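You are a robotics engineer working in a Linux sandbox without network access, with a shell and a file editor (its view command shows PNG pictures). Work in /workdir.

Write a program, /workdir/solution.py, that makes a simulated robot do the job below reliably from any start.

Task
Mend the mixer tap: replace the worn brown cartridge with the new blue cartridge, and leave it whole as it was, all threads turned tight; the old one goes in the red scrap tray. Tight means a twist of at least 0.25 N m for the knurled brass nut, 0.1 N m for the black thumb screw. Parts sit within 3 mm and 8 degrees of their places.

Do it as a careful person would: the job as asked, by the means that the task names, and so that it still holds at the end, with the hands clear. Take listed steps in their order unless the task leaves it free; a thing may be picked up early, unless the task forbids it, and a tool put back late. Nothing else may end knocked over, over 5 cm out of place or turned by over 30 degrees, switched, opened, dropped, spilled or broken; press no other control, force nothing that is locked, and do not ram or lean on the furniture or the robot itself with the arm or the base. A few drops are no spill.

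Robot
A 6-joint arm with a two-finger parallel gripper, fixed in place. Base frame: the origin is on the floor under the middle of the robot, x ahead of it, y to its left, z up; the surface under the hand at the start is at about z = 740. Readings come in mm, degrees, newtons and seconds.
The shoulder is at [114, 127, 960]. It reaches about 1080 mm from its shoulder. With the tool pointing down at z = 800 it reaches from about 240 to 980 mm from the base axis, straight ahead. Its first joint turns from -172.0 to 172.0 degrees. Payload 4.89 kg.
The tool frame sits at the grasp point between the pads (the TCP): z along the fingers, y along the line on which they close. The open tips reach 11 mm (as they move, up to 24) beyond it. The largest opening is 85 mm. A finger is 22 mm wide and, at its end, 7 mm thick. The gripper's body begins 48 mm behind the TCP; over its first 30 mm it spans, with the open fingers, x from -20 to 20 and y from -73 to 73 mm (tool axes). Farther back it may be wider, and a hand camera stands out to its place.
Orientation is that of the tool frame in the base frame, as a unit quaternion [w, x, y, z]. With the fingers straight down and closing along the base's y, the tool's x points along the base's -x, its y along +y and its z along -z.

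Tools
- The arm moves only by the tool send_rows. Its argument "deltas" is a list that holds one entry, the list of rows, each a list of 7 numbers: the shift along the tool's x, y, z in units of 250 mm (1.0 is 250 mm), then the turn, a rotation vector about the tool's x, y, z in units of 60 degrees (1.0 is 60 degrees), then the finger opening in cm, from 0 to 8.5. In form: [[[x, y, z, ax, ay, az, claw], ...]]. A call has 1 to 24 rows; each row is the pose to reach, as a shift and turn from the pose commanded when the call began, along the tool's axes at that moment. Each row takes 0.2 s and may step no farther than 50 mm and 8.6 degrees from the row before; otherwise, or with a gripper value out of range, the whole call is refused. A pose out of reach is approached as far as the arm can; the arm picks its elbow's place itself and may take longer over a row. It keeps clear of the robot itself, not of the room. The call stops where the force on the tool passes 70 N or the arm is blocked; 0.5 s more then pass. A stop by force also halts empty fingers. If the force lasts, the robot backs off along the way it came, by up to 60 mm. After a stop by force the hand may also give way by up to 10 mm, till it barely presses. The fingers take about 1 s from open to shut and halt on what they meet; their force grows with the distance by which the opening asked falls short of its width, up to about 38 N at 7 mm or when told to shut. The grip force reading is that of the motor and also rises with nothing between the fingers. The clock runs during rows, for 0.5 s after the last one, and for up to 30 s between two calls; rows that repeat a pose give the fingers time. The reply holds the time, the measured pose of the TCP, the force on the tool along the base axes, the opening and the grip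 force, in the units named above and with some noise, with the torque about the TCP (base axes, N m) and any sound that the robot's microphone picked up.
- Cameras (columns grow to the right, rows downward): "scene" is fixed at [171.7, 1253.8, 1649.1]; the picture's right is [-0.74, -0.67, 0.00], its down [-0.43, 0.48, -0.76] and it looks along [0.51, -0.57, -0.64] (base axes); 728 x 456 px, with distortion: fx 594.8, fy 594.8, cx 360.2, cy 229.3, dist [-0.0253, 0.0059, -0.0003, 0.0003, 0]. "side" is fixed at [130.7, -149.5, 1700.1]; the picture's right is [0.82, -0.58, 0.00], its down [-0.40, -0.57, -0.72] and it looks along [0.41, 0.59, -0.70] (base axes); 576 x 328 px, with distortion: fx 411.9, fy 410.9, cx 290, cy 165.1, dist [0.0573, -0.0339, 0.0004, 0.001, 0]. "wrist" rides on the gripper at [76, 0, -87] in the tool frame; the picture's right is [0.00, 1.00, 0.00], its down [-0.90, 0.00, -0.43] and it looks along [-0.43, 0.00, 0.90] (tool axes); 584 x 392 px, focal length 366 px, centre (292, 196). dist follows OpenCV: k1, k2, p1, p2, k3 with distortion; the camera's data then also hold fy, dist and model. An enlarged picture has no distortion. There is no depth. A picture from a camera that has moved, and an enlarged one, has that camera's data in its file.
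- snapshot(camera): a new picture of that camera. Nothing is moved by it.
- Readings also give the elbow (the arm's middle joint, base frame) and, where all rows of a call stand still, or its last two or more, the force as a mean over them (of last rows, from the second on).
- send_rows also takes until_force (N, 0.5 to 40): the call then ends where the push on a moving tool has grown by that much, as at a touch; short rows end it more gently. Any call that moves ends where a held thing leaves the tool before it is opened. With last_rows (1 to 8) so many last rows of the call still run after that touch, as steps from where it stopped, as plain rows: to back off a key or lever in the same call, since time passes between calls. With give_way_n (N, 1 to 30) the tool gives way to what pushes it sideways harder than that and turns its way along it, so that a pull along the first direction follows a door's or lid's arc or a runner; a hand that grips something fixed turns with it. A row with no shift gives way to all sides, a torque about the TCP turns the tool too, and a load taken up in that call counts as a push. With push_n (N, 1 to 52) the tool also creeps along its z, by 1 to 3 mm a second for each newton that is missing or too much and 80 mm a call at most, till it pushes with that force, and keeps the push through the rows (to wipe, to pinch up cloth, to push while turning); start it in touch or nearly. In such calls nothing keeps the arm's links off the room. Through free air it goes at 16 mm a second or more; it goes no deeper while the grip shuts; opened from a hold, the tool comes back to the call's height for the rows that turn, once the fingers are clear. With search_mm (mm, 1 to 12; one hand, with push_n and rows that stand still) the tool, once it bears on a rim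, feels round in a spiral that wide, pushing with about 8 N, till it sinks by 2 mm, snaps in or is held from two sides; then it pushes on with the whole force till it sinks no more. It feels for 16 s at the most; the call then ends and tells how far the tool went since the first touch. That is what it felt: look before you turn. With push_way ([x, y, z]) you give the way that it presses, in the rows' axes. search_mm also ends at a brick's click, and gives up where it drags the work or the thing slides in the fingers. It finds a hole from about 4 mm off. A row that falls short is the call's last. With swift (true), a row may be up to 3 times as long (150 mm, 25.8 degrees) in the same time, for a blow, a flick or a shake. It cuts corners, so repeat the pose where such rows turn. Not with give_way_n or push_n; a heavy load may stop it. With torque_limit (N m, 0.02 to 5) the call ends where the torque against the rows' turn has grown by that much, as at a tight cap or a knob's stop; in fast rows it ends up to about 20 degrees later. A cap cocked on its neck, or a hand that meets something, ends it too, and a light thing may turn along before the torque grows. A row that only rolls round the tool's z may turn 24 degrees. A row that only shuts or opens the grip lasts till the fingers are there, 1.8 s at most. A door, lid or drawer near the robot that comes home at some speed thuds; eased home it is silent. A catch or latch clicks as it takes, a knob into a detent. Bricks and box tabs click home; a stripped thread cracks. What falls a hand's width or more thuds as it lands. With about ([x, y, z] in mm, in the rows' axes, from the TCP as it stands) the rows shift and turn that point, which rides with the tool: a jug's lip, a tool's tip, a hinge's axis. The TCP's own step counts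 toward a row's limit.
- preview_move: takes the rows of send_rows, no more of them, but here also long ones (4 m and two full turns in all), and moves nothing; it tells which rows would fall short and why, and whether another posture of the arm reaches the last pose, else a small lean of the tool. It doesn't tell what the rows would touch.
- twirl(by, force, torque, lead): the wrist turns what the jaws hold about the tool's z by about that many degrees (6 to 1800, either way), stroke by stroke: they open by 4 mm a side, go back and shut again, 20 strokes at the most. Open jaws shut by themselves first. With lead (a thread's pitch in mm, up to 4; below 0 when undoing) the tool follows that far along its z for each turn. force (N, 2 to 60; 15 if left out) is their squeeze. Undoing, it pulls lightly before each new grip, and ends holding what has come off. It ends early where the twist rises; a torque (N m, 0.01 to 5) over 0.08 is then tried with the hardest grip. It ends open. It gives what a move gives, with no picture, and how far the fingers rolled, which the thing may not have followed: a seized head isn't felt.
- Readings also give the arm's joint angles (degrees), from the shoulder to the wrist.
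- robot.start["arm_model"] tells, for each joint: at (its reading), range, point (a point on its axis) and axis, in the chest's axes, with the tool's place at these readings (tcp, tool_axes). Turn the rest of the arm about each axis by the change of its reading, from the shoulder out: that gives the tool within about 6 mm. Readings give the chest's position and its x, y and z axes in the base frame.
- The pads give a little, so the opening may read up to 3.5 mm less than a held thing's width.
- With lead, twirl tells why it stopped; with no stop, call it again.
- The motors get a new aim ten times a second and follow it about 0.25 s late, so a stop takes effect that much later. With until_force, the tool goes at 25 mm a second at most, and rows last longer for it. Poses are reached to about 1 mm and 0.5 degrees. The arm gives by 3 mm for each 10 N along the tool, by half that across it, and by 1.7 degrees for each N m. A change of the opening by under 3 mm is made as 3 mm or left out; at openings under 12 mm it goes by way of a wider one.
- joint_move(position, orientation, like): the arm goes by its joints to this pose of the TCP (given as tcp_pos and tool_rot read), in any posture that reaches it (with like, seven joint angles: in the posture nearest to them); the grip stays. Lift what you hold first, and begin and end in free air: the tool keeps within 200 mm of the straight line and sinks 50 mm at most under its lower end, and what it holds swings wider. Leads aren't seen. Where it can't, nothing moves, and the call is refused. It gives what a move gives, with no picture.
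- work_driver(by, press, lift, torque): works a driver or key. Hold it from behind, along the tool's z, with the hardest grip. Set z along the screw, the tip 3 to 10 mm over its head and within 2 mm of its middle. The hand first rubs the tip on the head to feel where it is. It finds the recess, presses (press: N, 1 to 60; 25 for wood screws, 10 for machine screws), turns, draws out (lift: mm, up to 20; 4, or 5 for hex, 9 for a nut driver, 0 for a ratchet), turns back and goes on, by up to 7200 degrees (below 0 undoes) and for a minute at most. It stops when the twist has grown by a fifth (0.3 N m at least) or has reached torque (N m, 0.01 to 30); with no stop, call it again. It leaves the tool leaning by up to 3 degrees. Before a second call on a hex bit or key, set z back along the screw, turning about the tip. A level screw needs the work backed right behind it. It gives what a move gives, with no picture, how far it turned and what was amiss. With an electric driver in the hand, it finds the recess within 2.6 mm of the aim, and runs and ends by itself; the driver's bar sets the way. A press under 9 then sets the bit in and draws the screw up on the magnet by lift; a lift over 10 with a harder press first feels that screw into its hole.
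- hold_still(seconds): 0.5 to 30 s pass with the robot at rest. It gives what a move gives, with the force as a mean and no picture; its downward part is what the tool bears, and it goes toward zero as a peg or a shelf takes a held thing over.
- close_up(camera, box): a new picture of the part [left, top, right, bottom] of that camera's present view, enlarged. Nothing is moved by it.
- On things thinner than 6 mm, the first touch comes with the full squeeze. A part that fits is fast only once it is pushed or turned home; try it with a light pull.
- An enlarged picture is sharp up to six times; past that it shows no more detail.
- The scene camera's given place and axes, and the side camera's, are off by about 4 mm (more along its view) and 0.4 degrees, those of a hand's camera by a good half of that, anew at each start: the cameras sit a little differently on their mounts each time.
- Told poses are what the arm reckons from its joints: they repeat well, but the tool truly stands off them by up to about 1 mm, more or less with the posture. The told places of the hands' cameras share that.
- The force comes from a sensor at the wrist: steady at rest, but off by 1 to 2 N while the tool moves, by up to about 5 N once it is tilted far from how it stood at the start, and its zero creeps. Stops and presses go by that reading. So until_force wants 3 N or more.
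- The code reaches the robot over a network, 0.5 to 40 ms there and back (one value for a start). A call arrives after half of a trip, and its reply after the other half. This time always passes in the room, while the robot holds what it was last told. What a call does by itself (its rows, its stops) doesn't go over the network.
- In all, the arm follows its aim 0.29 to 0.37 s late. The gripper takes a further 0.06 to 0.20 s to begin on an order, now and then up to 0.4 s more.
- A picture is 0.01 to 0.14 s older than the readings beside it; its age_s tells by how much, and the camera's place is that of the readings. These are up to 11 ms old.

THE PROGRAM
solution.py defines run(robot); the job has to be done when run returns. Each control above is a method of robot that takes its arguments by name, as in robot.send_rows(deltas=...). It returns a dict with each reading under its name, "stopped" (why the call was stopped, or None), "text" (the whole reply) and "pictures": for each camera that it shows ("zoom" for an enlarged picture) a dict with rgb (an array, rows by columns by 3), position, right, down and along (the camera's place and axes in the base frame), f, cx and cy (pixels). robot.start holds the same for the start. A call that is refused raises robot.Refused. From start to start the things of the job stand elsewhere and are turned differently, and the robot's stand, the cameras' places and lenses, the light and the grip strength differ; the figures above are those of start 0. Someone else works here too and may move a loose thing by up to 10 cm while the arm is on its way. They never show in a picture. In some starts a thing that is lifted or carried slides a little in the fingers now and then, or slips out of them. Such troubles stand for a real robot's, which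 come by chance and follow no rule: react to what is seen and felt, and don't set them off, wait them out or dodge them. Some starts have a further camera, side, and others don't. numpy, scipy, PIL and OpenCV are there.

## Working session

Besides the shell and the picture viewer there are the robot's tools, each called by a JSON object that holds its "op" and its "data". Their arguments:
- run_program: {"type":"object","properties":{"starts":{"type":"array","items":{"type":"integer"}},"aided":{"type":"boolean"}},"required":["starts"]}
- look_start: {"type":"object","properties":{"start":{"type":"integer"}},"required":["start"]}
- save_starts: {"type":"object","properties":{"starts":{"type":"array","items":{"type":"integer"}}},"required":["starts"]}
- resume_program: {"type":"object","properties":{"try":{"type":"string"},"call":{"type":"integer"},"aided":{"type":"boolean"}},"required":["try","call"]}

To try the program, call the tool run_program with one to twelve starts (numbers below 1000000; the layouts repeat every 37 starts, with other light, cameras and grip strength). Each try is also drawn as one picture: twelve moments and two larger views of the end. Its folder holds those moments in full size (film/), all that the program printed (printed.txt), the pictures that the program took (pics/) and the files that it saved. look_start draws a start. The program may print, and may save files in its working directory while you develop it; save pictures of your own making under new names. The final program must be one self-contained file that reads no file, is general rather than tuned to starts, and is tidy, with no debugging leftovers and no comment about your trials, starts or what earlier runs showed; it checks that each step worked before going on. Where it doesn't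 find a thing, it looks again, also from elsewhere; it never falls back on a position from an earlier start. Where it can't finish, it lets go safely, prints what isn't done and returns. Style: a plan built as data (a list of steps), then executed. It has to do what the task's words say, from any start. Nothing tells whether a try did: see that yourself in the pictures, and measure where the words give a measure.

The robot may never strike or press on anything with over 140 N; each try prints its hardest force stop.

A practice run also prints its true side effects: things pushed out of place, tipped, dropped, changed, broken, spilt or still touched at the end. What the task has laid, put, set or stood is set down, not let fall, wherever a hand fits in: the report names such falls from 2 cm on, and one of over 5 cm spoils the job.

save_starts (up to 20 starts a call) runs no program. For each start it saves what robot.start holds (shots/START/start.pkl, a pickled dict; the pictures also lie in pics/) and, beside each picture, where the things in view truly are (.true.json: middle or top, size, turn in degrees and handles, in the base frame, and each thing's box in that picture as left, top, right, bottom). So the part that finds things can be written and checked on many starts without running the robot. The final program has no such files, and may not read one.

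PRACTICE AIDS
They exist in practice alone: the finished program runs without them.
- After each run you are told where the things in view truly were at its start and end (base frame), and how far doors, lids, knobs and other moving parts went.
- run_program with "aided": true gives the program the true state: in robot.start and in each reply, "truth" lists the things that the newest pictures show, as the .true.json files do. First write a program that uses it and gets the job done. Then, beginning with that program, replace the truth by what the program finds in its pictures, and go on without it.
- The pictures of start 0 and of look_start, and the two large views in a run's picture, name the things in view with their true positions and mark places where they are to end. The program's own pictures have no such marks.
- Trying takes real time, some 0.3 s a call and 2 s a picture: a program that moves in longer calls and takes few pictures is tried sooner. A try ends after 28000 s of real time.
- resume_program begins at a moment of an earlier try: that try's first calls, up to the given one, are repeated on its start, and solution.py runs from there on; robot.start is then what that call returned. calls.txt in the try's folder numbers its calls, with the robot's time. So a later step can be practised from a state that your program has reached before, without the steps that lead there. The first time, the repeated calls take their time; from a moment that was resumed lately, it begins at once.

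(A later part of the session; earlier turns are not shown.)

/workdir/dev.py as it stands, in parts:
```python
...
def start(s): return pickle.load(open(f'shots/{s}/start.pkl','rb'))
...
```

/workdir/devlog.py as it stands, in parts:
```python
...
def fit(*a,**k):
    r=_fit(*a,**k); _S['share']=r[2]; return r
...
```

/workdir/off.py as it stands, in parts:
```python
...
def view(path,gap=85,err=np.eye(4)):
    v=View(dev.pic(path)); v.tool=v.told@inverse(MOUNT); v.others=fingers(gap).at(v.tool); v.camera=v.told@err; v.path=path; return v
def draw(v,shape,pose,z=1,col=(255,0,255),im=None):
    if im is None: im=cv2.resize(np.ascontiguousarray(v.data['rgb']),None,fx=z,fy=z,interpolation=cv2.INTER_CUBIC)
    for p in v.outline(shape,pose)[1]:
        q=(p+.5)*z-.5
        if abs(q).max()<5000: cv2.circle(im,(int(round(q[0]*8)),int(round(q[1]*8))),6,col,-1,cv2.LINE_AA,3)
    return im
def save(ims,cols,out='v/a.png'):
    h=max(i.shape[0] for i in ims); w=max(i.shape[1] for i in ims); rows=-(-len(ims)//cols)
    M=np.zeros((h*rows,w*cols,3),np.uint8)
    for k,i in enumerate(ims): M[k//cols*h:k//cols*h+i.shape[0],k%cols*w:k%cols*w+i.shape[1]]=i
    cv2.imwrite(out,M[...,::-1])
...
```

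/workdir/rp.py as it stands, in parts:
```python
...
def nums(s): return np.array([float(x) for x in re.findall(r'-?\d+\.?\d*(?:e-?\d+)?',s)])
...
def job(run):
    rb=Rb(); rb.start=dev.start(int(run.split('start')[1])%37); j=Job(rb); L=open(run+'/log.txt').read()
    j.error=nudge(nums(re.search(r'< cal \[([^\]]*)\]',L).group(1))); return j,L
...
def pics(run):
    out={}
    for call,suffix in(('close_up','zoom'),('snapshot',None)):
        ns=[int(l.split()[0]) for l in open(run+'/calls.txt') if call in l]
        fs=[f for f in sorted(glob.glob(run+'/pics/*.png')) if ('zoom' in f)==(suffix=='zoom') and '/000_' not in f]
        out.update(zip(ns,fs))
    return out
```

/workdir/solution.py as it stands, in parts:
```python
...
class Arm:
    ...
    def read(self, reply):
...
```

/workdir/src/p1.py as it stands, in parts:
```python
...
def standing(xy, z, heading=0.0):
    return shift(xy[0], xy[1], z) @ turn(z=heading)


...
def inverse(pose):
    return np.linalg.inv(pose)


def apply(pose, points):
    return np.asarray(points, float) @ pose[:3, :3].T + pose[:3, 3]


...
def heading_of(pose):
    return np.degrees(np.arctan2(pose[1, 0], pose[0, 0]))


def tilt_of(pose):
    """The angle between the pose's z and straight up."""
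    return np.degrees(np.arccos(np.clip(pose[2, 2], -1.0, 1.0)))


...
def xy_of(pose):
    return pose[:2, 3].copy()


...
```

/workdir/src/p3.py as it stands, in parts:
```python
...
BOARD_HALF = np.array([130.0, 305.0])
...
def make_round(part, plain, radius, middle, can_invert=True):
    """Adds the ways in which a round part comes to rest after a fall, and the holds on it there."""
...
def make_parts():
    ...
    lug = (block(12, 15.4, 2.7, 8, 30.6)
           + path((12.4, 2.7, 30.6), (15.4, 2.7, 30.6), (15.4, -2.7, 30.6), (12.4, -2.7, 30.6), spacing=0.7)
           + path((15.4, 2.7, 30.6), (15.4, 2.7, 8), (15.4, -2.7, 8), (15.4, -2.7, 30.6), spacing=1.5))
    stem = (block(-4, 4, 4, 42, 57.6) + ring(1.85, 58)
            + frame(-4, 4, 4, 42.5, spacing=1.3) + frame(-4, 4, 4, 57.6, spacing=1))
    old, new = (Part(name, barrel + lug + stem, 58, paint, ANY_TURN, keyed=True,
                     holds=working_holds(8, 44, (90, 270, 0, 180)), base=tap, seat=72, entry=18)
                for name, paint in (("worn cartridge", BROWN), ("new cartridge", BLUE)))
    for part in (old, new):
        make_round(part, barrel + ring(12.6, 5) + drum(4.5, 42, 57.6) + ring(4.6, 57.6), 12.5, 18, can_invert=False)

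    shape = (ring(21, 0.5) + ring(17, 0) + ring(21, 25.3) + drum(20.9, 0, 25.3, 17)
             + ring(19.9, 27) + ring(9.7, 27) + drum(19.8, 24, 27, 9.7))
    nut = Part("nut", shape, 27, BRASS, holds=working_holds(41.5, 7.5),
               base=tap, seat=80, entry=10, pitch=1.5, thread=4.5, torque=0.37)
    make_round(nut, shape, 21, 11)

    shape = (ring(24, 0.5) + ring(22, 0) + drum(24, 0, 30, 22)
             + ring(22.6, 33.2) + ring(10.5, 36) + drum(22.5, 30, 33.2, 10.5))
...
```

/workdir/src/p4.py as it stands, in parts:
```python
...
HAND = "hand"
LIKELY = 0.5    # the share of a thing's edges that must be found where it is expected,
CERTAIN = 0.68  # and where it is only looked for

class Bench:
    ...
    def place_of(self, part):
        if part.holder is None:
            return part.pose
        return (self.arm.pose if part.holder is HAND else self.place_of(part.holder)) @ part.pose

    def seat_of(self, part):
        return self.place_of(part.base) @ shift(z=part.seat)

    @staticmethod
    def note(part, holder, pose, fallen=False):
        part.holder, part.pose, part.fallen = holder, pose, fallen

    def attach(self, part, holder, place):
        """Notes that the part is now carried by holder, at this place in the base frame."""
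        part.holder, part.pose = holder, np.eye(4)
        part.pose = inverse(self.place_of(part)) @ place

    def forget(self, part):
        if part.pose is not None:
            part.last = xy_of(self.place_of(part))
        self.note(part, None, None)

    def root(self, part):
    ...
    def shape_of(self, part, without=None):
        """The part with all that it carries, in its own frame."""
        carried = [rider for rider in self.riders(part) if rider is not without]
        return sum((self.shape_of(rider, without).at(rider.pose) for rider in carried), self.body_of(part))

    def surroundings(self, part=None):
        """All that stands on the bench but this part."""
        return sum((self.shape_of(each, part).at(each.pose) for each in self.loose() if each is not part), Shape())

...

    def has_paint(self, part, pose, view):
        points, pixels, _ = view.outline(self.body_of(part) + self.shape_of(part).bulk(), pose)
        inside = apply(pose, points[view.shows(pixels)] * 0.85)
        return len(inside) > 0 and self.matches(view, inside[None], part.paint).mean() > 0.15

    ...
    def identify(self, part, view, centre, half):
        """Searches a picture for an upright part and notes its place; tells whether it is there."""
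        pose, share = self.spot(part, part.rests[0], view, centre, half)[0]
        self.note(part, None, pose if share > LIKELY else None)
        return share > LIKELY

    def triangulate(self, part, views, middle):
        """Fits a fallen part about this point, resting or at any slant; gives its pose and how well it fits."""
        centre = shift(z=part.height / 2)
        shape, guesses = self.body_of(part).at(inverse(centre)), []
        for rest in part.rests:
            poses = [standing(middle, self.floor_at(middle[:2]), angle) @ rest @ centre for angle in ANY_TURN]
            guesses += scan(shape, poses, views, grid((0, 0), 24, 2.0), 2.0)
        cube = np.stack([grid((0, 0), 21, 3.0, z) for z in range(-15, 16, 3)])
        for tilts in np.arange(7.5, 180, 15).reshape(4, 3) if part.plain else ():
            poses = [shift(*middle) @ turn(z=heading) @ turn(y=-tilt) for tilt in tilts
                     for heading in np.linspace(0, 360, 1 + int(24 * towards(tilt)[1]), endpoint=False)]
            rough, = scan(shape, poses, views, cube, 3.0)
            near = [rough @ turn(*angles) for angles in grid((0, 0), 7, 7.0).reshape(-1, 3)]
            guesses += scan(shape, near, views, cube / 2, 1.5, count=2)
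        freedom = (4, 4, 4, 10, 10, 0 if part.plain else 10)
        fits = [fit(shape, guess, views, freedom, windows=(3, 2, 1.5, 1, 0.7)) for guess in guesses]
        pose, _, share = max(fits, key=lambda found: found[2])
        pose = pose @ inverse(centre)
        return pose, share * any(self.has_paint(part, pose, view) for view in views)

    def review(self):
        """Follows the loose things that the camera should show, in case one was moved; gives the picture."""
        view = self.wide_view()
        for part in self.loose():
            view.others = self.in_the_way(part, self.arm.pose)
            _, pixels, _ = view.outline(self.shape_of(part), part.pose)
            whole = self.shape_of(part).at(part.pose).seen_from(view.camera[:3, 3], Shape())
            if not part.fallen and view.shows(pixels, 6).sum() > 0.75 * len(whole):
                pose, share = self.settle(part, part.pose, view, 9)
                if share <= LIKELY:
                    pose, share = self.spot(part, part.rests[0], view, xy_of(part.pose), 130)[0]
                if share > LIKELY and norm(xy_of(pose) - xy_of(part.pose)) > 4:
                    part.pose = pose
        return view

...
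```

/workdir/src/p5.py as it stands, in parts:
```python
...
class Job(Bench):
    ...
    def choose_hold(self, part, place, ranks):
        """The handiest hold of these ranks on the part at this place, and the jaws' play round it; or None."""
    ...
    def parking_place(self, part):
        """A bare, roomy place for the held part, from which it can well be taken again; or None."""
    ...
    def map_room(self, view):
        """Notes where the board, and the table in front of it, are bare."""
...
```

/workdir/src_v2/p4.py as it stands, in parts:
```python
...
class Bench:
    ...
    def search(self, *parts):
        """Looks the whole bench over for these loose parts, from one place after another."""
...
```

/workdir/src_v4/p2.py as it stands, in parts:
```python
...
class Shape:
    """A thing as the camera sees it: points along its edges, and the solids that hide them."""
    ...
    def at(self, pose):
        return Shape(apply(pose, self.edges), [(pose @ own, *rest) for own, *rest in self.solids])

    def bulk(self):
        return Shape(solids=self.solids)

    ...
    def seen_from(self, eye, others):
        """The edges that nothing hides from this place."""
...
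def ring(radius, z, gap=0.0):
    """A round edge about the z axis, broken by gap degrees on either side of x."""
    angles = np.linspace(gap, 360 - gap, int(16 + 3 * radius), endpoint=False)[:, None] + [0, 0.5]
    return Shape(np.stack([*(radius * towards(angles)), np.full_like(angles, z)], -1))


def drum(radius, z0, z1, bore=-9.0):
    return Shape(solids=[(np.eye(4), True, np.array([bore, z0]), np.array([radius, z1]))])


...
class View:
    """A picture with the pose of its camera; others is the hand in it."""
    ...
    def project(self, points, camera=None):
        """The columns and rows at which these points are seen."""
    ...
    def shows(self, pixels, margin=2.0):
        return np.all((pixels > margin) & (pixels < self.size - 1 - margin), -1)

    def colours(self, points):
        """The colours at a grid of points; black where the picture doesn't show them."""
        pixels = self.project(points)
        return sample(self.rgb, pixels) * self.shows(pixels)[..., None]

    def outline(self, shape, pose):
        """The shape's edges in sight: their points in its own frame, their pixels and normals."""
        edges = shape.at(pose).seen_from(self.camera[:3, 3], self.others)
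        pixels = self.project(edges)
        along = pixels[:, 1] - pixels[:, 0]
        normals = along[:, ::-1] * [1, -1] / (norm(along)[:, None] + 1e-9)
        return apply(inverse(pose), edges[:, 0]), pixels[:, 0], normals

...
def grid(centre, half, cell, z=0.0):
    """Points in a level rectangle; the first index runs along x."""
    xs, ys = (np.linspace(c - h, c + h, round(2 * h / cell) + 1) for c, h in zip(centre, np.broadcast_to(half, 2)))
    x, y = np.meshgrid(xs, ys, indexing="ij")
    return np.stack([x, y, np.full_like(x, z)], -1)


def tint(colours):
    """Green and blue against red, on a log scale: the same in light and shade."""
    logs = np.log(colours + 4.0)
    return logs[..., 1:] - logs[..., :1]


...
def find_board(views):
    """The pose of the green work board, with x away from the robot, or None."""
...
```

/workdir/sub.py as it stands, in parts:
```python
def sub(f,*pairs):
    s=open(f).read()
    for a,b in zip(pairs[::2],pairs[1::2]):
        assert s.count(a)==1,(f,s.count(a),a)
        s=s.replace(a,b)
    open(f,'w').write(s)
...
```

```bash
cd /workdir && cat mk.sh lg.sh tr.sh devlog.py inject.py sub.py; cat rp.py; ls; ls runs 2>/dev/null | tail -5
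```

```text
#!/bin/bash
cd /workdir; cat src/p[1-9].py > solution.py
[ "$1" = final ] || cat devlog.py $1 >> solution.py
python3 -c "import ast;ast.parse(open('solution.py').read())"
#!/bin/bash
# lg.sh run from-pattern lines [raw]
f=$(ls -d runs/$1*)/log.txt
if [ -n "$4" ]; then sed -n "/$2/,\$p" $f | grep -v "TRUTH\|settle\|spot\|close_up\|snapshot\|> inspect\|> measure\|> locate" | head -$3 | sed 's/, 0\.0, 0\.0, 0\.0,/,0,0,0,/; s/  */ /g; s/; the.*//; s/force on the tool changed.*/F/' | cut -c1-185
else sed -n "/$2/,\$p" $f | grep -v "TRUTH\|  \.\|settle\|spot\|> inspect\|> measure\|> locate" | head -$3 | sed 's/  */ /g' | cut -c1-185; fi
#!/bin/bash
# troubles of a batch
for d in $(ls -d runs/$1*); do echo "== $d $(tail -1 $d/printed.txt | cut -c1-60)"; grep -h "DROP\|BREAK\| ! \|< seek\|triangulate\|Traceback\|Error" $d/log.txt | sed 's/  */ /g; s/; the commanded pose is now the measured one//' | cut -c1-${2:-170} | head -${3:-14}; done


# ======== development logging
np.set_printoptions(precision=2,suppress=True,linewidth=200)
import functools, json, traceback, time as _time
_LOG=open('log.txt','w'); _S={'t':0,'n':0,'truth':{},'depth':0}
_NAMES={'tap':'mixer tap','worn cartridge':'worn brown cartridge','new cartridge':'blue cartridge','nut':'nut','cover':'chrome cover','lever':'tap lever','thumb screw':'black thumb screw','scrap tray':'red scrap tray'}
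_MID={'tap':(29.7,0,45),'worn cartridge':(1.5,0,29),'new cartridge':(1.5,0,29),'nut':(0,0,13.5),'cover':(0,0,18),'lever':(36.5,0,14.5),'thumb screw':(0,0,11),'scrap tray':(0,0,11)}
def log(*a): print(f"{_S['t']:6.1f} #{_S['n']:<3d}"+' '*_S['depth'],*a,file=_LOG,flush=True)
def _v(T): return np.r_[T[:3,3],rotation_of(T)]
class _Robot:
    def __init__(s,r): s._r=r; s.start=r.start; s.Refused=r.Refused
    def __getattr__(s,name):
        f=getattr(s._r,name)
        def call(**kw):
            r=f(**kw); _S['n']+=1; _S['t']=r.get('time_s',_S['t'])
            if 'truth' in r:
                for t in r['truth']:
                    if 'centre' not in t: continue
                    t['n']=_S['n']; o=_S['truth'].get(t['name']); _S['truth'][t['name']]=t
                    if o and (np.abs(np.subtract(o['centre'],t['centre'])).max()>3 or abs((o.get('tilt') or 0)-(t.get('tilt') or 0))>5): log('  TRUTH',t['name'],o['centre'],f"#{o['n']} ->",t['centre'],t['yaw'],t.get('tilt'))
            if name=='send_rows':
                rows=kw['deltas'][0]; L=np.array(rows[-1])*([250]*3+[60]*3+[10])
                extra=[l[:70] for l in r['text'].split('\n') if l.startswith(('heard','stopped','out of')) or 'reach' in l]
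                log(f"  .{len(rows)} {np.round(L,1).tolist()} {({k:v for k,v in kw.items() if k!='deltas'}) or ''} p{r['tcp_pos']} j{r['joint angles'][-1]} F{r.get('mean force',r['force'])} T{r['wrist_torque'][2]} g{r['finger_gap']}",*extra)
            else: log('  .'+name,kw)
            return r
        return call
def _cmp(job,part):
    if part.pose is None: return ''
    P=job.place_of(part); out=f"{part.name} at {P[:3,3]} h{heading_of(P):.1f} lean{tilt_of(P):.1f}"+" FALLEN"*part.fallen
    if part.holder is not None: out+=f" rel{_v(part.pose if part.holder is not HAND else turn(x=180)@part.pose)}"
    t=next((t for k,t in _S['truth'].items() if _NAMES[part.name] in k),None)
    if t and t['n']>=_S['n']-1: out+=f" | err{apply(P,_MID[part.name])-t['centre']} {wrap(heading_of(P)-t['yaw']+90):.1f} tilt{t.get('tilt')}"
    return out
def _wrap(cls,name):
    f=getattr(cls,name)
    @functools.wraps(f)
    def g(self,*a,**k):
        parts=[x for x in a if isinstance(x,Part)]
        if name not in('spot','settle'): log('>',name,*[p.name for p in parts])
        _S['depth']+=1
        try: r=f(self,*a,**k)
        except Trouble as e:
            _S['depth']-=1
            if not hasattr(e,'seen'): e.seen=1; log('!',name,e,[(t['name'],t['centre'],t['yaw'],t.get('tilt'),t['n']) for p in parts for k,t in _S['truth'].items() if _NAMES[p.name] in k])
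            raise
        _S['depth']-=1
        if name=='settle': log('  settle',parts[0].name,r[0][:3,3],f'h{heading_of(r[0]):.0f} share {r[1]:.2f}')
        elif name=='spot': log('  spot',parts[0].name,r[0][0] if r[0][0] is None else r[0][0][:3,3],f'share {r[0][1]:.2f}')
        elif name=='calibrate': log('< cal',_v(self.error),_cmp(self,self.tap))
        elif name in('inspect','measure','gauge','seek','survey'): log('<',name,r,f"s{_S.get('share',0):.2f}",_cmp(self,parts[0]))
        elif name in('is_fast','wind_up'): log('<',name,r)
        return r
    setattr(cls,name,g)
for _n in 'locate inspect spot settle calibrate seek measure gauge survey'.split(): _wrap(Bench,_n)
for _n in 'take surround lift set_down lay_aside undo tighten offer is_fast wind_up is_seated recover'.split(): _wrap(Job,_n)
_tri=Bench.triangulate
def _tri2(self,part,views,middle):
    r=_tri(self,part,views,middle); log('  triangulate',len(views),middle,r[0][:3,3],f'h{heading_of(r[0]):.0f} tilt{tilt_of(r[0]):.0f} share {r[1]:.2f}'); return r
Bench.triangulate=_tri2
_ch=Job.choose_hold
def _ch2(self,part,place,ranks):
    r=_ch(self,part,place,ranks)
    if len(ranks)>1: log('  hold',part.name,r and (r[0].rank,r[0].width,r[1],round(180-tilt_of(place@r[0].pose)),round(r[0].cost)))
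    return r
Job.choose_hold=_ch2
_fit=fit
def fit(*a,**k):
    r=_fit(*a,**k); _S['share']=r[2]; return r
_run=run
def run(robot):
    try: _run(_Robot(robot))
    except Exception:
        log(traceback.format_exc()); print(traceback.format_exc()[-500:])


# ======== development: forced drops and torque probes
_INJ=dict(p=0.07,most=2,torque=False,salt=0,only=None)
_J={}
_init=Job.__init__
def _init2(self,robot):
    _init(self,robot); _J['job']=self; _J['n']=0; _J['done']=set()
    _J['rng']=np.random.default_rng(int(abs(sum(robot.start['tcp_pos']))*10)+_INJ['salt'])
Job.__init__=_init2
_send=Arm.send
def _send2(self,steps,**options):
    job=_J.get('job'); held=job and job.held()
    moving=norm(np.array(steps[-1])[:3])>15 or norm(np.array(steps[-1])[3:])>30
    if held and moving and not options and self.opening==0 and _J['n']<_INJ['most'] and held.name not in _J['done'] and (not _INJ['only'] or held.name in _INJ['only']) and _J['rng'].random()<_INJ['p']:
        _J['n']+=1; _J['done'].add(held.name); k=int(_J['rng'].integers(0,max(1,len(steps)-2)))
        steps=list(steps[:k+4])[:22]; steps+=[steps[-1]]*2
        rows=[[*map(float,np.divide(s,[250]*3+[60]*3)),0.0 if i<k else min(8.5,(self.gap+12)/10)] for i,s in enumerate(steps)]
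        log('DROP',held.name,k,len(steps)); self.read(self.robot.send_rows(deltas=[rows])); self.aim=self.pose.copy(); self.grip(0)
        raise Trouble(f'forced drop of the {held.name}')
    return _send(self,steps,**options)
Arm.send=_send2
def _probe(job,part,tag):
    arm=job.arm; arm.grip(job.span+10); arm.rest(); zero=arm.twist; job.clasp(part,part.holds[0]); T=[]
    if arm.wrist<-140: return
    for _ in range(14):
        _stroke(job,part,-1.5); T.append(round(zero-arm.twist,2))
    log('BREAK',tag,part.name,max(T),T)
_stroke=Job.stroke; _drive=Job.drive
def _stroke2(self,part,angle,**o):
    if _INJ['torque'] and angle<0 and ('u',part.name) not in _J['done']:
        _J['done'].add(('u',part.name)); w=self.arm.wrist; _probe(self,part,'start'); angle+=w-self.arm.wrist
    return _stroke(self,part,angle,**o)
def _drive2(self,part):
    r=_drive(self,part)
    if r and _INJ['torque'] and ('t',part.name) not in _J['done']:
        _J['done'].add(('t',part.name)); _probe(self,part,'end'); return False
    return r
Job.stroke=_stroke2; Job.drive=_drive2
def sub(f,*pairs):
    s=open(f).read()
    for a,b in zip(pairs[::2],pairs[1::2]):
        assert s.count(a)==1,(f,s.count(a),a)
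        s=s.replace(a,b)
    open(f,'w').write(s)
def between(f,a,b,new):
    s=open(f).read(); i=s.index(a); j=s.index(b,i+1); open(f,'w').write(s[:i]+new+s[j:])

exec(open('off.py').read())
import re
class Rb: Refused=KeyError
def nums(s): return np.array([float(x) for x in re.findall(r'-?\d+\.?\d*(?:e-?\d+)?',s)])
KEY={'tap':'tap','worn cartridge':'old','new cartridge':'new','nut':'nut','cover':'cover','lever':'lever','thumb screw':'screw','scrap tray':'tray'}
MID={'tap':(29.7,0,45),'old':(1.5,0,29),'new':(1.5,0,29),'nut':(0,0,13.5),'cover':(0,0,18),'lever':(36.5,0,14.5),'screw':(0,0,11),'tray':(0,0,11)}
def job(run):
    rb=Rb(); rb.start=dev.start(int(run.split('start')[1])%37); j=Job(rb); L=open(run+'/log.txt').read()
    j.error=nudge(nums(re.search(r'< cal \[([^\]]*)\]',L).group(1))); return j,L
def events(L,kind):
    for m in re.finditer(r'#(\d+) +< '+kind+r' (True|False) s([\d.]+) ([a-z ]+) at \[([^\]]*)\] h(\S+) lean(\S+)(?: rel\[([^\]]*)\])? \| err\[([^\]]*)\] (\S+) tilt(\S+)',L):
        yield dict(n=int(m[1]),ok=m[2]=='True',s=float(m[3]),key=KEY[m[4]],at=nums(m[5]),h=float(m[6]),lean=float(m[7]),rel=None if m[8] is None else nums(m[8]),err=nums(m[9]),dyaw=float(m[10]),tilt=float(m[11]))
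def pics(run):
    out={}
    for call,suffix in(('close_up','zoom'),('snapshot',None)):
        ns=[int(l.split()[0]) for l in open(run+'/calls.txt') if call in l]
        fs=[f for f in sorted(glob.glob(run+'/pics/*.png')) if ('zoom' in f)==(suffix=='zoom') and '/000_' not in f]
        out.update(zip(ns,fs))
    return out
cal.pkl
cal0.pkl
dev.py
devlog.py
e.py
inject.py
lg.sh
lib0.py
mk.sh
mont.py
off.py
pics
rp.py
runs
shots
sol_019.py
solution.py
src
src_v1
src_v2
src_v3
src_v4
start0
sub.py
t1.py
t10.py
t11.py
t2.py
t3.py
t4.py
t5.py
t6.py
t7.py
t8.py
t9.py
tab.py
tr.sh
v
023_start26
023_start27
023_start29
023_start31
023_start33
```

```bash
cd /workdir && cat e.py off.py dev.py; nproc; python3 -c "import pyflakes" ; ./mk.sh && cat > undef.py <<'E'
import ast,builtins,sys
src=open('solution.py').read().split('# ======== development')[0]; t=ast.parse(src)
defs=set(dir(builtins)); attrs=set(); used=set(); uattrs=set()
for n in ast.walk(t):
    if isinstance(n,(ast.FunctionDef,ast.ClassDef)): defs.add(n.name); attrs.add(n.name)
    if isinstance(n,ast.arg): defs.add(n.arg)
    if isinstance(n,ast.alias): defs.add(n.asname or n.name)
    if isinstance(n,ast.ExceptHandler) and n.name: defs.add(n.name)
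    if isinstance(n,ast.Name):
        if isinstance(n.ctx,ast.Store): defs.add(n.id); attrs.add(n.id)
        else: used.add(n.id)
    if isinstance(n,ast.Attribute):
        if isinstance(n.ctx,ast.Store): attrs.add(n.attr)
        elif isinstance(n.value,ast.Name) and n.value.id in('self','arm','part','hold','view','Job','each','thing','base','rider','other'): uattrs.add(n.attr)
        elif isinstance(n.value,ast.Attribute) and n.value.attr=='arm': uattrs.add(n.attr)
allattr={n.attr for n in ast.walk(t) if isinstance(n,ast.Attribute)}
print('undefined',used-defs); print('attrs',uattrs-attrs)
print('unused',{n.name for n in ast.walk(t) if isinstance(n,ast.FunctionDef)}-used-allattr, {x.id for n in t.body if isinstance(n,ast.Assign) for tt in n.targets for x in ast.walk(tt) if isinstance(x,ast.Name)}-used)
print('long',[i+1 for i,l in enumerate(src.split('\n')) if len(l)>120])
E
python3 undef.py
```

```text
exec(open('rp.py').read())
ims=[]
for r,n,key,truth in (('023_start20',272,'new',(816,516,762)),('023_start27',259,'new',None),('023_start26',269,'new',(830,579,761)),('023_start26',258,'new',(830,579,761)),('023_start25',308,'nut',(780,481,777)),('023_start33',129,'cover',(855,323,781)),('023_start27',190,'nut',(844,325,763)),('023_start20',260,'new',None)):
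    run='runs/'+r; P=pics(run); j,L=job(run)
    j.board=find_board([View(q) for _,q in j.robot.start['pictures'].items() if _!='wrist'])
    v=view(P[min(k for k in P if 'wrist' in P[k])]); j.green=np.median(tint(v.colours(apply(j.board, grid((0, 0), BOARD_HALF - 20, 8)))), (0, 1))
    m=re.search(r'< cal .* tap at \[([^\]]*)\] h(\S+)',L); j.tap.pose=standing(nums(m[1]),749,float(m[2]))
    for k in 'old nut cover lever screw'.split(): j.note(j.parts[k],None,None)
    ns=[k for k in sorted(P) if k<=n and 'zoom' not in P[k]][-3:]
    mid=nums(re.search(r'#%d +triangulate 3 \[([^\]]*)\]'%n,L)[1])
    V=[view(P[k],85,j.error) for k in ns]
    for v in V: v.others=(v.others+j.surroundings()).bulk()
    p=j.parts[key]; p.fallen=True; t0=time.time()
    pose,share=j.triangulate(p,V,mid); print(r,f'{time.time()-t0:.0f}s',round(share,2),round(tilt_of(pose)),apply(pose,(0,0,p.height/2)),truth)
    c=V[0].project(mid); x,y=int(np.clip(c[0]-60,0,584-120)),int(np.clip(c[1]-60,0,392-120))
    ims.append(draw(V[0],p.plain,pose,3)[3*y:3*y+360,3*x:3*x+360])
save(ims,4)
import glob, json, dev, time
exec(''.join(open(f'src/p{k}.py').read() for k in (1,2,3,4,5)))
np.set_printoptions(precision=2,suppress=True,linewidth=200)
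_d=dev.start(0); _w=View(_d['pictures']['wrist'])
MOUNT=inverse(pointing_down(_d['tcp_pos'],_d['tcp_pos'][2],180))@_w.told
def view(path,gap=85,err=np.eye(4)):
    v=View(dev.pic(path)); v.tool=v.told@inverse(MOUNT); v.others=fingers(gap).at(v.tool); v.camera=v.told@err; v.path=path; return v
def draw(v,shape,pose,z=1,col=(255,0,255),im=None):
    if im is None: im=cv2.resize(np.ascontiguousarray(v.data['rgb']),None,fx=z,fy=z,interpolation=cv2.INTER_CUBIC)
    for p in v.outline(shape,pose)[1]:
        q=(p+.5)*z-.5
        if abs(q).max()<5000: cv2.circle(im,(int(round(q[0]*8)),int(round(q[1]*8))),6,col,-1,cv2.LINE_AA,3)
    return im
def save(ims,cols,out='v/a.png'):
    h=max(i.shape[0] for i in ims); w=max(i.shape[1] for i in ims); rows=-(-len(ims)//cols)
    M=np.zeros((h*rows,w*cols,3),np.uint8)
    for k,i in enumerate(ims): M[k//cols*h:k//cols*h+i.shape[0],k%cols*w:k%cols*w+i.shape[1]]=i
    cv2.imwrite(out,M[...,::-1])
def vec(T): return np.r_[T[:3,3],rotation_of(T)]
def bundle(sets,groups,cams,fixed=(),windows=(2,1.2,.8,.6,.5),campri=(3,3,3,.4,.4,.4)):
    """sets: dicts(views,pose,free,cam,solids(fn of params),names); groups: name->(builder(a,b),a,b)"""
    from scipy.sparse import lil_matrix
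    G={k:np.array(v[1:],float) for k,v in groups.items()}; names=list(G)
    for w in windows:
        rows=[];n=2*len(names); ci={c:n+6*i for i,c in enumerate(cams)}; n+=6*len(cams); A=[];B=[];stat={k:[0,0,[]] for k in names}
        for s in sets: s['i']=n; n+=6
        for s in sets:
            for v in s['views']:
                v.camera=v.told@cams[s['cam']]
                for k in s['names']:
                    f=groups[k][0]; e0=f(*G[k]).edges; sh=Shape(e0,s['solids'].solids)
                    pts,px,nr=v.outline(sh,s['pose']); ok=v.shows(px,6); pts,px,nr=pts[ok],px[ok],nr[ok]
                    if not len(pts): continue
                    idx=norm(pts[:,None]-e0[None,:,0]).argmin(1)
                    sc=v.scale(apply(s['pose'],pts)); off,fd=v.edges_near(px,nr,np.maximum(w*sc,1.5)); sg=np.hypot(.4,.12*sc)
                    J=np.zeros((len(pts),n))
                    d=lambda P,cam=None:((v.project(P,cam)-px)*nr).sum(1)/1e-3
                    for j in range(2):
                        e1=f(*(G[k]+np.eye(2)[j]*1e-3)).edges
                        if len(e1)!=len(e0): e1=2*e0-f(*(G[k]-np.eye(2)[j]*1e-3)).edges
                        J[:,2*names.index(k)+j]=d(apply(s['pose'],e1[idx,0]))
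                    for j in range(6):
                        J[:,s['i']+j]=d(apply(s['pose']@nudge(np.eye(6)[j]*1e-3),pts))
                        J[:,ci[s['cam']]+j]=d(apply(s['pose'],pts),v.camera@nudge(np.eye(6)[j]*1e-3))
                    A.append((J/sg[:,None])[fd]); B.append((off/sg)[fd]); stat[k][0]+=len(pts); stat[k][1]+=(fd&(abs(off/sg)<2)).sum()
        A=np.concatenate(A);B=np.concatenate(B); P=np.zeros(n);P0=np.zeros(n)
        for i,k in enumerate(names):
            for j in range(2): P[2*i+j]=1e4 if (k,j) in fixed else .5
        for c in cams: P[ci[c]:ci[c]+6]=2/np.array(campri); P0[ci[c]:ci[c]+6]=-vec(cams[c])
        for s in sets: P[s['i']:s['i']+6]=1/np.maximum(s['free'],1e-4)
        x=np.zeros(n)
        for it in range(15):
            W=1/(1+(A@x-B)**2); x=np.linalg.solve(A.T@(A*W[:,None])+np.diag(P**2),A.T@(W*B)+P**2*P0)
        for i,k in enumerate(names): G[k]+=x[2*i:2*i+2]
        for c in cams: cams[c]=cams[c]@nudge(x[ci[c]:ci[c]+6])
        for s in sets: s['pose']=s['pose']@nudge(x[s['i']:s['i']+6])
    for k in names: print(f'{k:12s}',G[k],stat[k][0],round(stat[k][1]/max(1,stat[k][0]),2))
    for c in cams: print(c,vec(cams[c]))
    return G
def hough(sets,cams,r0,r1,z0,z1,step=.1):
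    R,Z=np.meshgrid(np.arange(r0,r1,step),np.arange(z1,z0,-step)); H=np.zeros_like(R); 
    ang=np.arange(0,360,6.)
    for s in sets:
        for v in s['views']:
            if v.data['f']<500: continue
            v.camera=v.told@cams[s['cam']]; g=np.sqrt(v.rgb+4)
            for a in ang:
                d=towards(a); d2=towards(a+.5)
                p=v.project(apply(s['pose'],np.stack([R*d[0],R*d[1],Z],-1))); q=v.project(apply(s['pose'],np.stack([R*d2[0],R*d2[1],Z],-1)))
                t=q-p; nr=t[...,::-1]*[1,-1]/(norm(t)[...,None]+1e-9)
                e=norm(sample(g,p+nr*.7)-sample(g,p-nr*.7))*v.shows(p,3); H+=e/(e+.4)
    return R,Z,H
import pickle, json, glob, numpy as np, cv2
from PIL import Image
np.set_printoptions(precision=2,suppress=True,linewidth=200)
def start(s): return pickle.load(open(f'shots/{s}/start.pkl','rb'))
def truth(s):
    th={}
    for f in glob.glob(f'shots/{s}/pics/*.true.json'):
        for t in json.load(open(f))['things']: th[t['name']]=t
    return th
def pic(path):
    c=json.load(open(path.replace('.png','.json')))
    c={k:(np.array(v) if isinstance(v,list) else v) for k,v in c.items()}
    c['rgb']=np.array(Image.open(path).convert('RGB')); return c
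def proj(c,P):
    d=np.asarray(P,float)-c['position']; z=d@c['along']; x=(d@c['right'])/z; y=(d@c['down'])/z
    if 'dist' in c:
        k1,k2,p1,p2,k3=c['dist']; r2=x*x+y*y; g=1+k1*r2+k2*r2**2+k3*r2**3
        x,y=x*g+2*p1*x*y+p2*(r2+2*x*x),y*g+p1*(r2+2*y*y)+2*p2*x*y
    return np.stack([c['cx']+c['f']*x,c['cy']+c.get('fy',c['f'])*y],-1)
def ortho(c,x0,x1,y0,y1,z,res):
    X,Y=np.meshgrid(np.arange(x0,x1,res),np.arange(y0,y1,res),indexing='ij')
    uv=proj(c,np.stack([X,Y,np.full_like(X,z)],-1)).astype(np.float32)
    return cv2.remap(c['rgb'],uv[...,0],uv[...,1],cv2.INTER_LINEAR)
2
undefined set()
attrs set()
unused {'__add__', 'run'} set()
long [1089, 1305, 1390]Traceback (most recent call last):
  File "<string>", line 1, in <module>
    import pyflakes
ModuleNotFoundError: No module named 'pyflakes'
```

```bash
cd /workdir && cat > e2.py <<'E'
exec(open('rp.py').read())
ims=[]
for r,n,key,truth in (('023_start20',272,'new',(816,516,762)),('023_start26',269,'new',(830,579,761))):
    run='runs/'+r; P=pics(run); j,L=job(run)
    j.board=find_board([View(q) for _,q in j.robot.start['pictures'].items() if _!='wrist'])
    v=view(P[min(k for k in P if 'wrist' in P[k])]); j.green=np.median(tint(v.colours(apply(j.board, grid((0, 0), BOARD_HALF - 20, 8)))), (0, 1))
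    m=re.search(r'< cal .* tap at \[([^\]]*)\] h(\S+)',L); j.tap.pose=standing(nums(m[1]),749,float(m[2]))
    for k in 'old nut cover lever screw'.split(): j.note(j.parts[k],None,None)
    ns=[k for k in sorted(P) if k<=n and 'zoom' not in P[k]][-3:]
    mid=nums(re.search(r'#%d +triangulate 3 \[([^\]]*)\]'%n,L)[1])
    V=[view(P[k],85,j.error) for k in ns]
    for v in V: v.others=(v.others+j.surroundings()).bulk()
    p=j.parts[key]; p.fallen=True; t0=time.time()
    pose,share=j.triangulate(p,V,mid); print(r,f'{time.time()-t0:.0f}s',round(share,2),round(tilt_of(pose)),apply(pose,(0,0,p.height/2)),truth)
    for v in V:
        c=v.project(apply(pose,(0,0,29))); x,y=int(np.clip(c[0]-50,0,584-100)),int(np.clip(c[1]-50,0,392-100))
        ims.append(draw(v,p.plain,pose,5)[5*y:5*y+500,5*x:5*x+500])
save(ims,3)
E
python3 e2.py
```

```text
023_start20 21s 0.7 90 [817.27 515.34 761.49] (816, 516, 762)
023_start26 21s 0.77 90 [831.32 579.63 761.25] (830, 579, 761)
```

View /workdir/v/a.png

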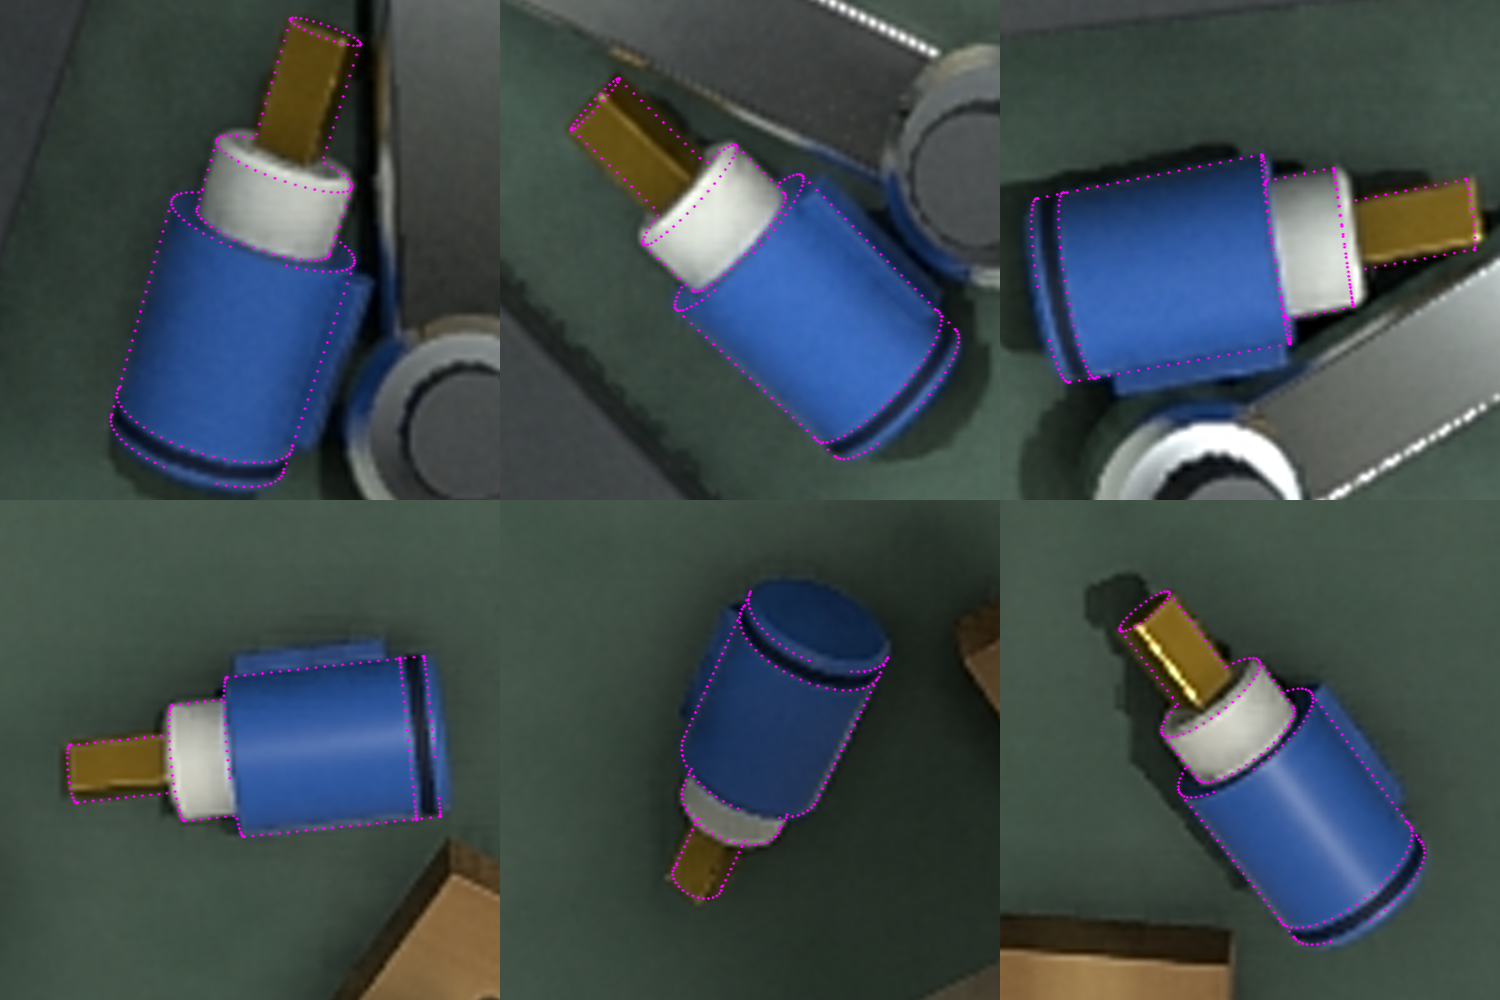

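```bash
cd /workdir && cat > e3.py <<'E'
exec(open('rp.py').read())
import pickle
sets=[]
for r,n,key in (('023_start20',272,'new'),('023_start27',259,'new'),('023_start26',269,'new'),('023_start26',258,'new')):
    run='runs/'+r; P=pics(run); j,L=job(run)
    j.board=find_board([View(q) for _,q in j.robot.start['pictures'].items() if _!='wrist'])
    v=view(P[min(k for k in P if 'wrist' in P[k])]); j.green=np.median(tint(v.colours(apply(j.board, grid((0, 0), BOARD_HALF - 20, 8)))), (0, 1))
    m=re.search(r'< cal .* tap at \[([^\]]*)\] h(\S+)',L); j.tap.pose=standing(nums(m[1]),749,float(m[2]))
    for k in 'old nut cover lever screw'.split(): j.note(j.parts[k],None,None)
    ns=[k for k in sorted(P) if k<=n and 'zoom' not in P[k]][-3:]
    mid=nums(re.search(r'#%d +triangulate 3 \[([^\]]*)\]'%n,L)[1])
    V=[view(P[k],85,j.error) for k in ns]
    for v in V: v.others=(v.others+j.surroundings()).bulk()
    p=j.parts[key]; p.fallen=True
    pose,share=j.triangulate(p,V,mid); sets.append((V,pose))
top=ring(12.5,32)+ring(9.1,32)
for name,sh in dict(
 a=p.plain,
 b=ring(11.6,0)+ring(12.6,2.2)+ring(12.6,5)+drum(12.5,1,32)+top+ring(9.1,41)+drum(9.1,32,41)+drum(4.5,42,57.6)+ring(4.6,57.6),
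 c=ring(11.6,0)+ring(12.6,2.2)+ring(12.6,5)+drum(12.5,1,32)+top+ring(8.8,42)+drum(9.1,32,41.5)+drum(4.5,42,57.6)+ring(4.4,58),
 d=ring(11.6,0)+ring(12.6,2.2)+ring(12.6,5)+drum(12.5,1,32)+top+ring(8.8,42)+drum(9.1,32,41.5)+drum(4.5,42,57.6),
 e=ring(11.3,0)+ring(12.6,2.5)+ring(12.6,5)+drum(12.5,1,32)+top+ring(8.8,42)+drum(9.1,32,41.5)+drum(4.8,42,57.6)+ring(4.4,58),
 ).items():
    print(name,[round(fit(sh,pose,V,(4,4,4,10,10,0),windows=(2,1.5,1,.7))[2],2) for V,pose in sets])
print([ (round(tilt_of(p)),p[2,3].round(1),[len(v.outline(sh,p)[0]) for v in V]) for V,p in sets])
E
python3 e3.py
```

```text
a [np.float64(0.72), np.float64(0.74), np.float64(0.78), np.float64(0.68)]
b [np.float64(0.75), np.float64(0.79), np.float64(0.86), np.float64(0.78)]
c [np.float64(0.74), np.float64(0.86), np.float64(0.87), np.float64(0.79)]
d [np.float64(0.75), np.float64(0.85), np.float64(0.88), np.float64(0.81)]
e [np.float64(0.75), np.float64(0.84), np.float64(0.89), np.float64(0.82)]
[(90, np.float64(761.4), [282, 283, 292]), (89, np.float64(764.3), [283, 286, 286]), (90, np.float64(761.3), [254, 235, 281]), (90, np.float64(761.1), [254, 235, 281])]
```

```bash
cd /workdir && python3 - <<'E'
from sub import *
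sub('src/p3.py','''    for part in (old, new):
        make_round(part, barrel + ring(12.6, 5) + drum(4.5, 42, 57.6) + ring(4.6, 57.6), 12.5, 18, can_invert=False)
''','''    plain = (ring(11.5, 0) + ring(12.6, 2.3) + ring(12.6, 5) + ring(12.5, 32) + drum(12.5, 1, 32)
             + ring(9.1, 32) + ring(8.8, 42) + drum(9.1, 32, 41.5) + drum(4.6, 42, 57.6) + ring(4.4, 58))
    for part in (old, new):
        make_round(part, plain, 12.5, 18, can_invert=False)
''')
sub('src/p4.py','''        pose, _, share = max(fits, key=lambda found: found[2])
        pose = pose @ inverse(centre)
''','''        pose, _, share = max(fits, key=lambda found: found[2] * self.in_sight(shape, found[0], views, 0.4))
        share, pose = share * self.in_sight(shape, pose, views, 0.4), pose @ inverse(centre)
''','''    def has_paint(self, part, pose, view):''','''    @staticmethod
    def in_sight(shape, pose, views, least):
        """Whether the pictures show at least this share of the shape's near side."""
        shown = sum(view.shows(view.outline(shape, pose)[1], 6).sum() for view in views)
        return shown > least * sum(len(shape.at(pose).seen_from(view.camera[:3, 3], Shape())) for view in views)

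    def has_paint(self, part, pose, view):''',
'''            _, pixels, _ = view.outline(self.shape_of(part), part.pose)
            whole = self.shape_of(part).at(part.pose).seen_from(view.camera[:3, 3], Shape())
            if not part.fallen and view.shows(pixels, 6).sum() > 0.75 * len(whole):
''','''            if not part.fallen and self.in_sight(self.shape_of(part), part.pose, [view], 0.75):
''','CERTAIN = 0.68','CERTAIN = 0.66')
E
python3 e.py
cat > e4.py <<'E'
exec(open('rp.py').read())
run='runs/022_start16'; import glob; run=glob.glob('runs/022_start16*')[0]; P=pics(run); j,L=job(run)
j.board=find_board([View(q) for _,q in j.robot.start['pictures'].items() if _!='wrist'])
v=view(P[min(k for k in P if 'wrist' in P[k])]); j.green=np.median(tint(v.colours(apply(j.board, grid((0, 0), BOARD_HALF - 20, 8)))), (0, 1))
for k in ('tap','tray','new'): print(j.identify(j.parts[k],v,xy_of(j.board),(270,400)))
j.map_room(v)
for k in ('lever','cover','nut','old','new'):
    p=j.parts[k]; t=time.time(); h=j.choose_hold(p,j.place_of(p),range(0,5)); t1=time.time()
    j.note(p,HAND,inverse(h[0].pose)); j.span=h[0].width
    if k=='lever': pass
    g=j.parking_place(p); print(k,len(p.holds),h[0].rank,h[0].cost,h[1],heading_of(h[0].pose),f'{t1-t:.2f} {time.time()-t1:.2f}',g[1]); j.note(p,None,g[0])
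E
python3 e4.py
```

```text
023_start20 30s 0.74 91 [816.96 515.31 761.67] (816, 516, 762)
023_start27 30s 0.86 91 [727.68 398.15 764.49] None
023_start26 30s 0.87 91 [831.03 580.   761.29] (830, 579, 761)
023_start26 30s 0.81 90 [831.24 580.11 761.14] (830, 579, 761)
023_start25 30s 0.75 0 [781.35 481.96 777.14] (780, 481, 777)
023_start33 27s 0.8 179 [854.66 322.91 781.48] (855, 323, 781)
023_start27 29s 0.82 0 [844.14 324.24 762.7 ] (844, 325, 763)
023_start20 30s 0.0 148 [831.79 423.56 839.77] None
True
True
True
lever 226 0 0.0 14 0.0 0.03 0.52 [754.23 472.26 749.  ]
cover 1416 0 0.0 14 22.5 0.13 0.47 [844.17 456.89 749.  ]
nut 1452 0 0.0 14 29.999999999999996 0.12 0.44 [843.42 276.89 749.  ]
old 1380 0 0.0 14 0.0 0.13 0.49 [739.61 562.32 749.  ]
new 1380 0 0.0 14 -90.00000000000001 0.13 0.43 [708.17 217.45 749.  ]
```

```bash
cd /workdir && grep -n "sides" src_v3/*.py | head -20; grep -n "def choose_hold" -A32 src_v3/p5.py
```

```text
src_v3/p3.py:34:    sides: tuple = ANY_SIDE  # headings of the tool that can take it
src_v3/p3.py:53:    hold = dict(paint=part.paint, width=2 * radius, sides=(180, 0), forms=part.forms)
src_v3/p3.py:79:                     width=8, pinch=44, sides=(90, 270, 0, 180), base=tap, seat=72, entry=18)
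src_v3/p3.py:89:    cover = Part("cover", shape, 36, GREY, width=48, pinch=11.5, sides=tuple(np.arange(22.5, 360, 45)),
src_v3/p3.py:95:    lever = Part("lever", shape, 31, GREY, ANY_TURN, width=32, pinch=2.5, sides=(0, 180),
src_v3/p5.py:42:        for rank, side in enumerate(part.sides):
```

```bash
cd /workdir && sed -n 28,70p src_v3/p5.py
```

```text
        x, y, z = apply(inverse(self.board), wrist).T
        return (hand[:, 2].min() > self.floor_at(xy_of(tool)) + 1 and not others.holds(hand, margin).any()
                and np.all((x < BOARD_HALF[0]) & (abs(y) < BOARD_HALF[1]) & (z > 70))
                and not others.holds(wrist, 65).any())

    @staticmethod
    def grasp(part, side, lean=0.0):
        """The tool's pose on a part, in the part's frame."""
        back = finger_reach(part.width) - 7 + 12 * abs(np.sin(np.radians(lean)))
        return shift(z=part.pinch + 7) @ turn(z=side) @ turn(y=lean) @ shift(z=back) @ turn(x=180)

    def choose_grasp(self, part, place, leans=LEANS):
        """The handiest pose in which to take the part at this place, or None."""
        options = []
        for rank, side in enumerate(part.sides):
            for order, lean in enumerate((SLANT * towards(side)[0] if part.tipped else 0, *leans)):
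                grasp = self.grasp(part, side, lean)
                if self.can_work_at(place @ grasp):
                    fits = part.pitch or not part.base or self.can_work_at(self.seat_of(part) @ grasp)
                    cost = 8 * order + 50 * (not fits) + rank * (len(part.turns) > 1)
                    options.append((cost + abs(self.arm.posture(place @ grasp)[1]) / 60, place @ grasp))
        for margin in (5, 2):
            for _, tool in sorted(options, key=lambda option: option[0]):
                if isinstance(part.holder, Part) or self.is_clear(part, tool, part.width + 14, margin):
                    return tool
        return None

    # -- taking

    def surround(self, part, tool):
        """Brings the open jaws down round the part."""
        arm = self.arm
        arm.opening = part.width + 14
        self.travel(tool)
        above = shift(z=part.height - part.pinch + 6) @ tool
        arm.line(arm.eased(above), step=30)
        if part.holder is None:
            before = part.pose
            if not self.measure(part):
                raise Trouble(f"the {part.name} is no longer where it was")
            above, tool = (part.pose @ inverse(before) @ pose for pose in (above, tool))
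        arm.trim(arm.eased(above), within=1.0)
        if not arm.line(tool, step=4.0, until_force=4.0):
```

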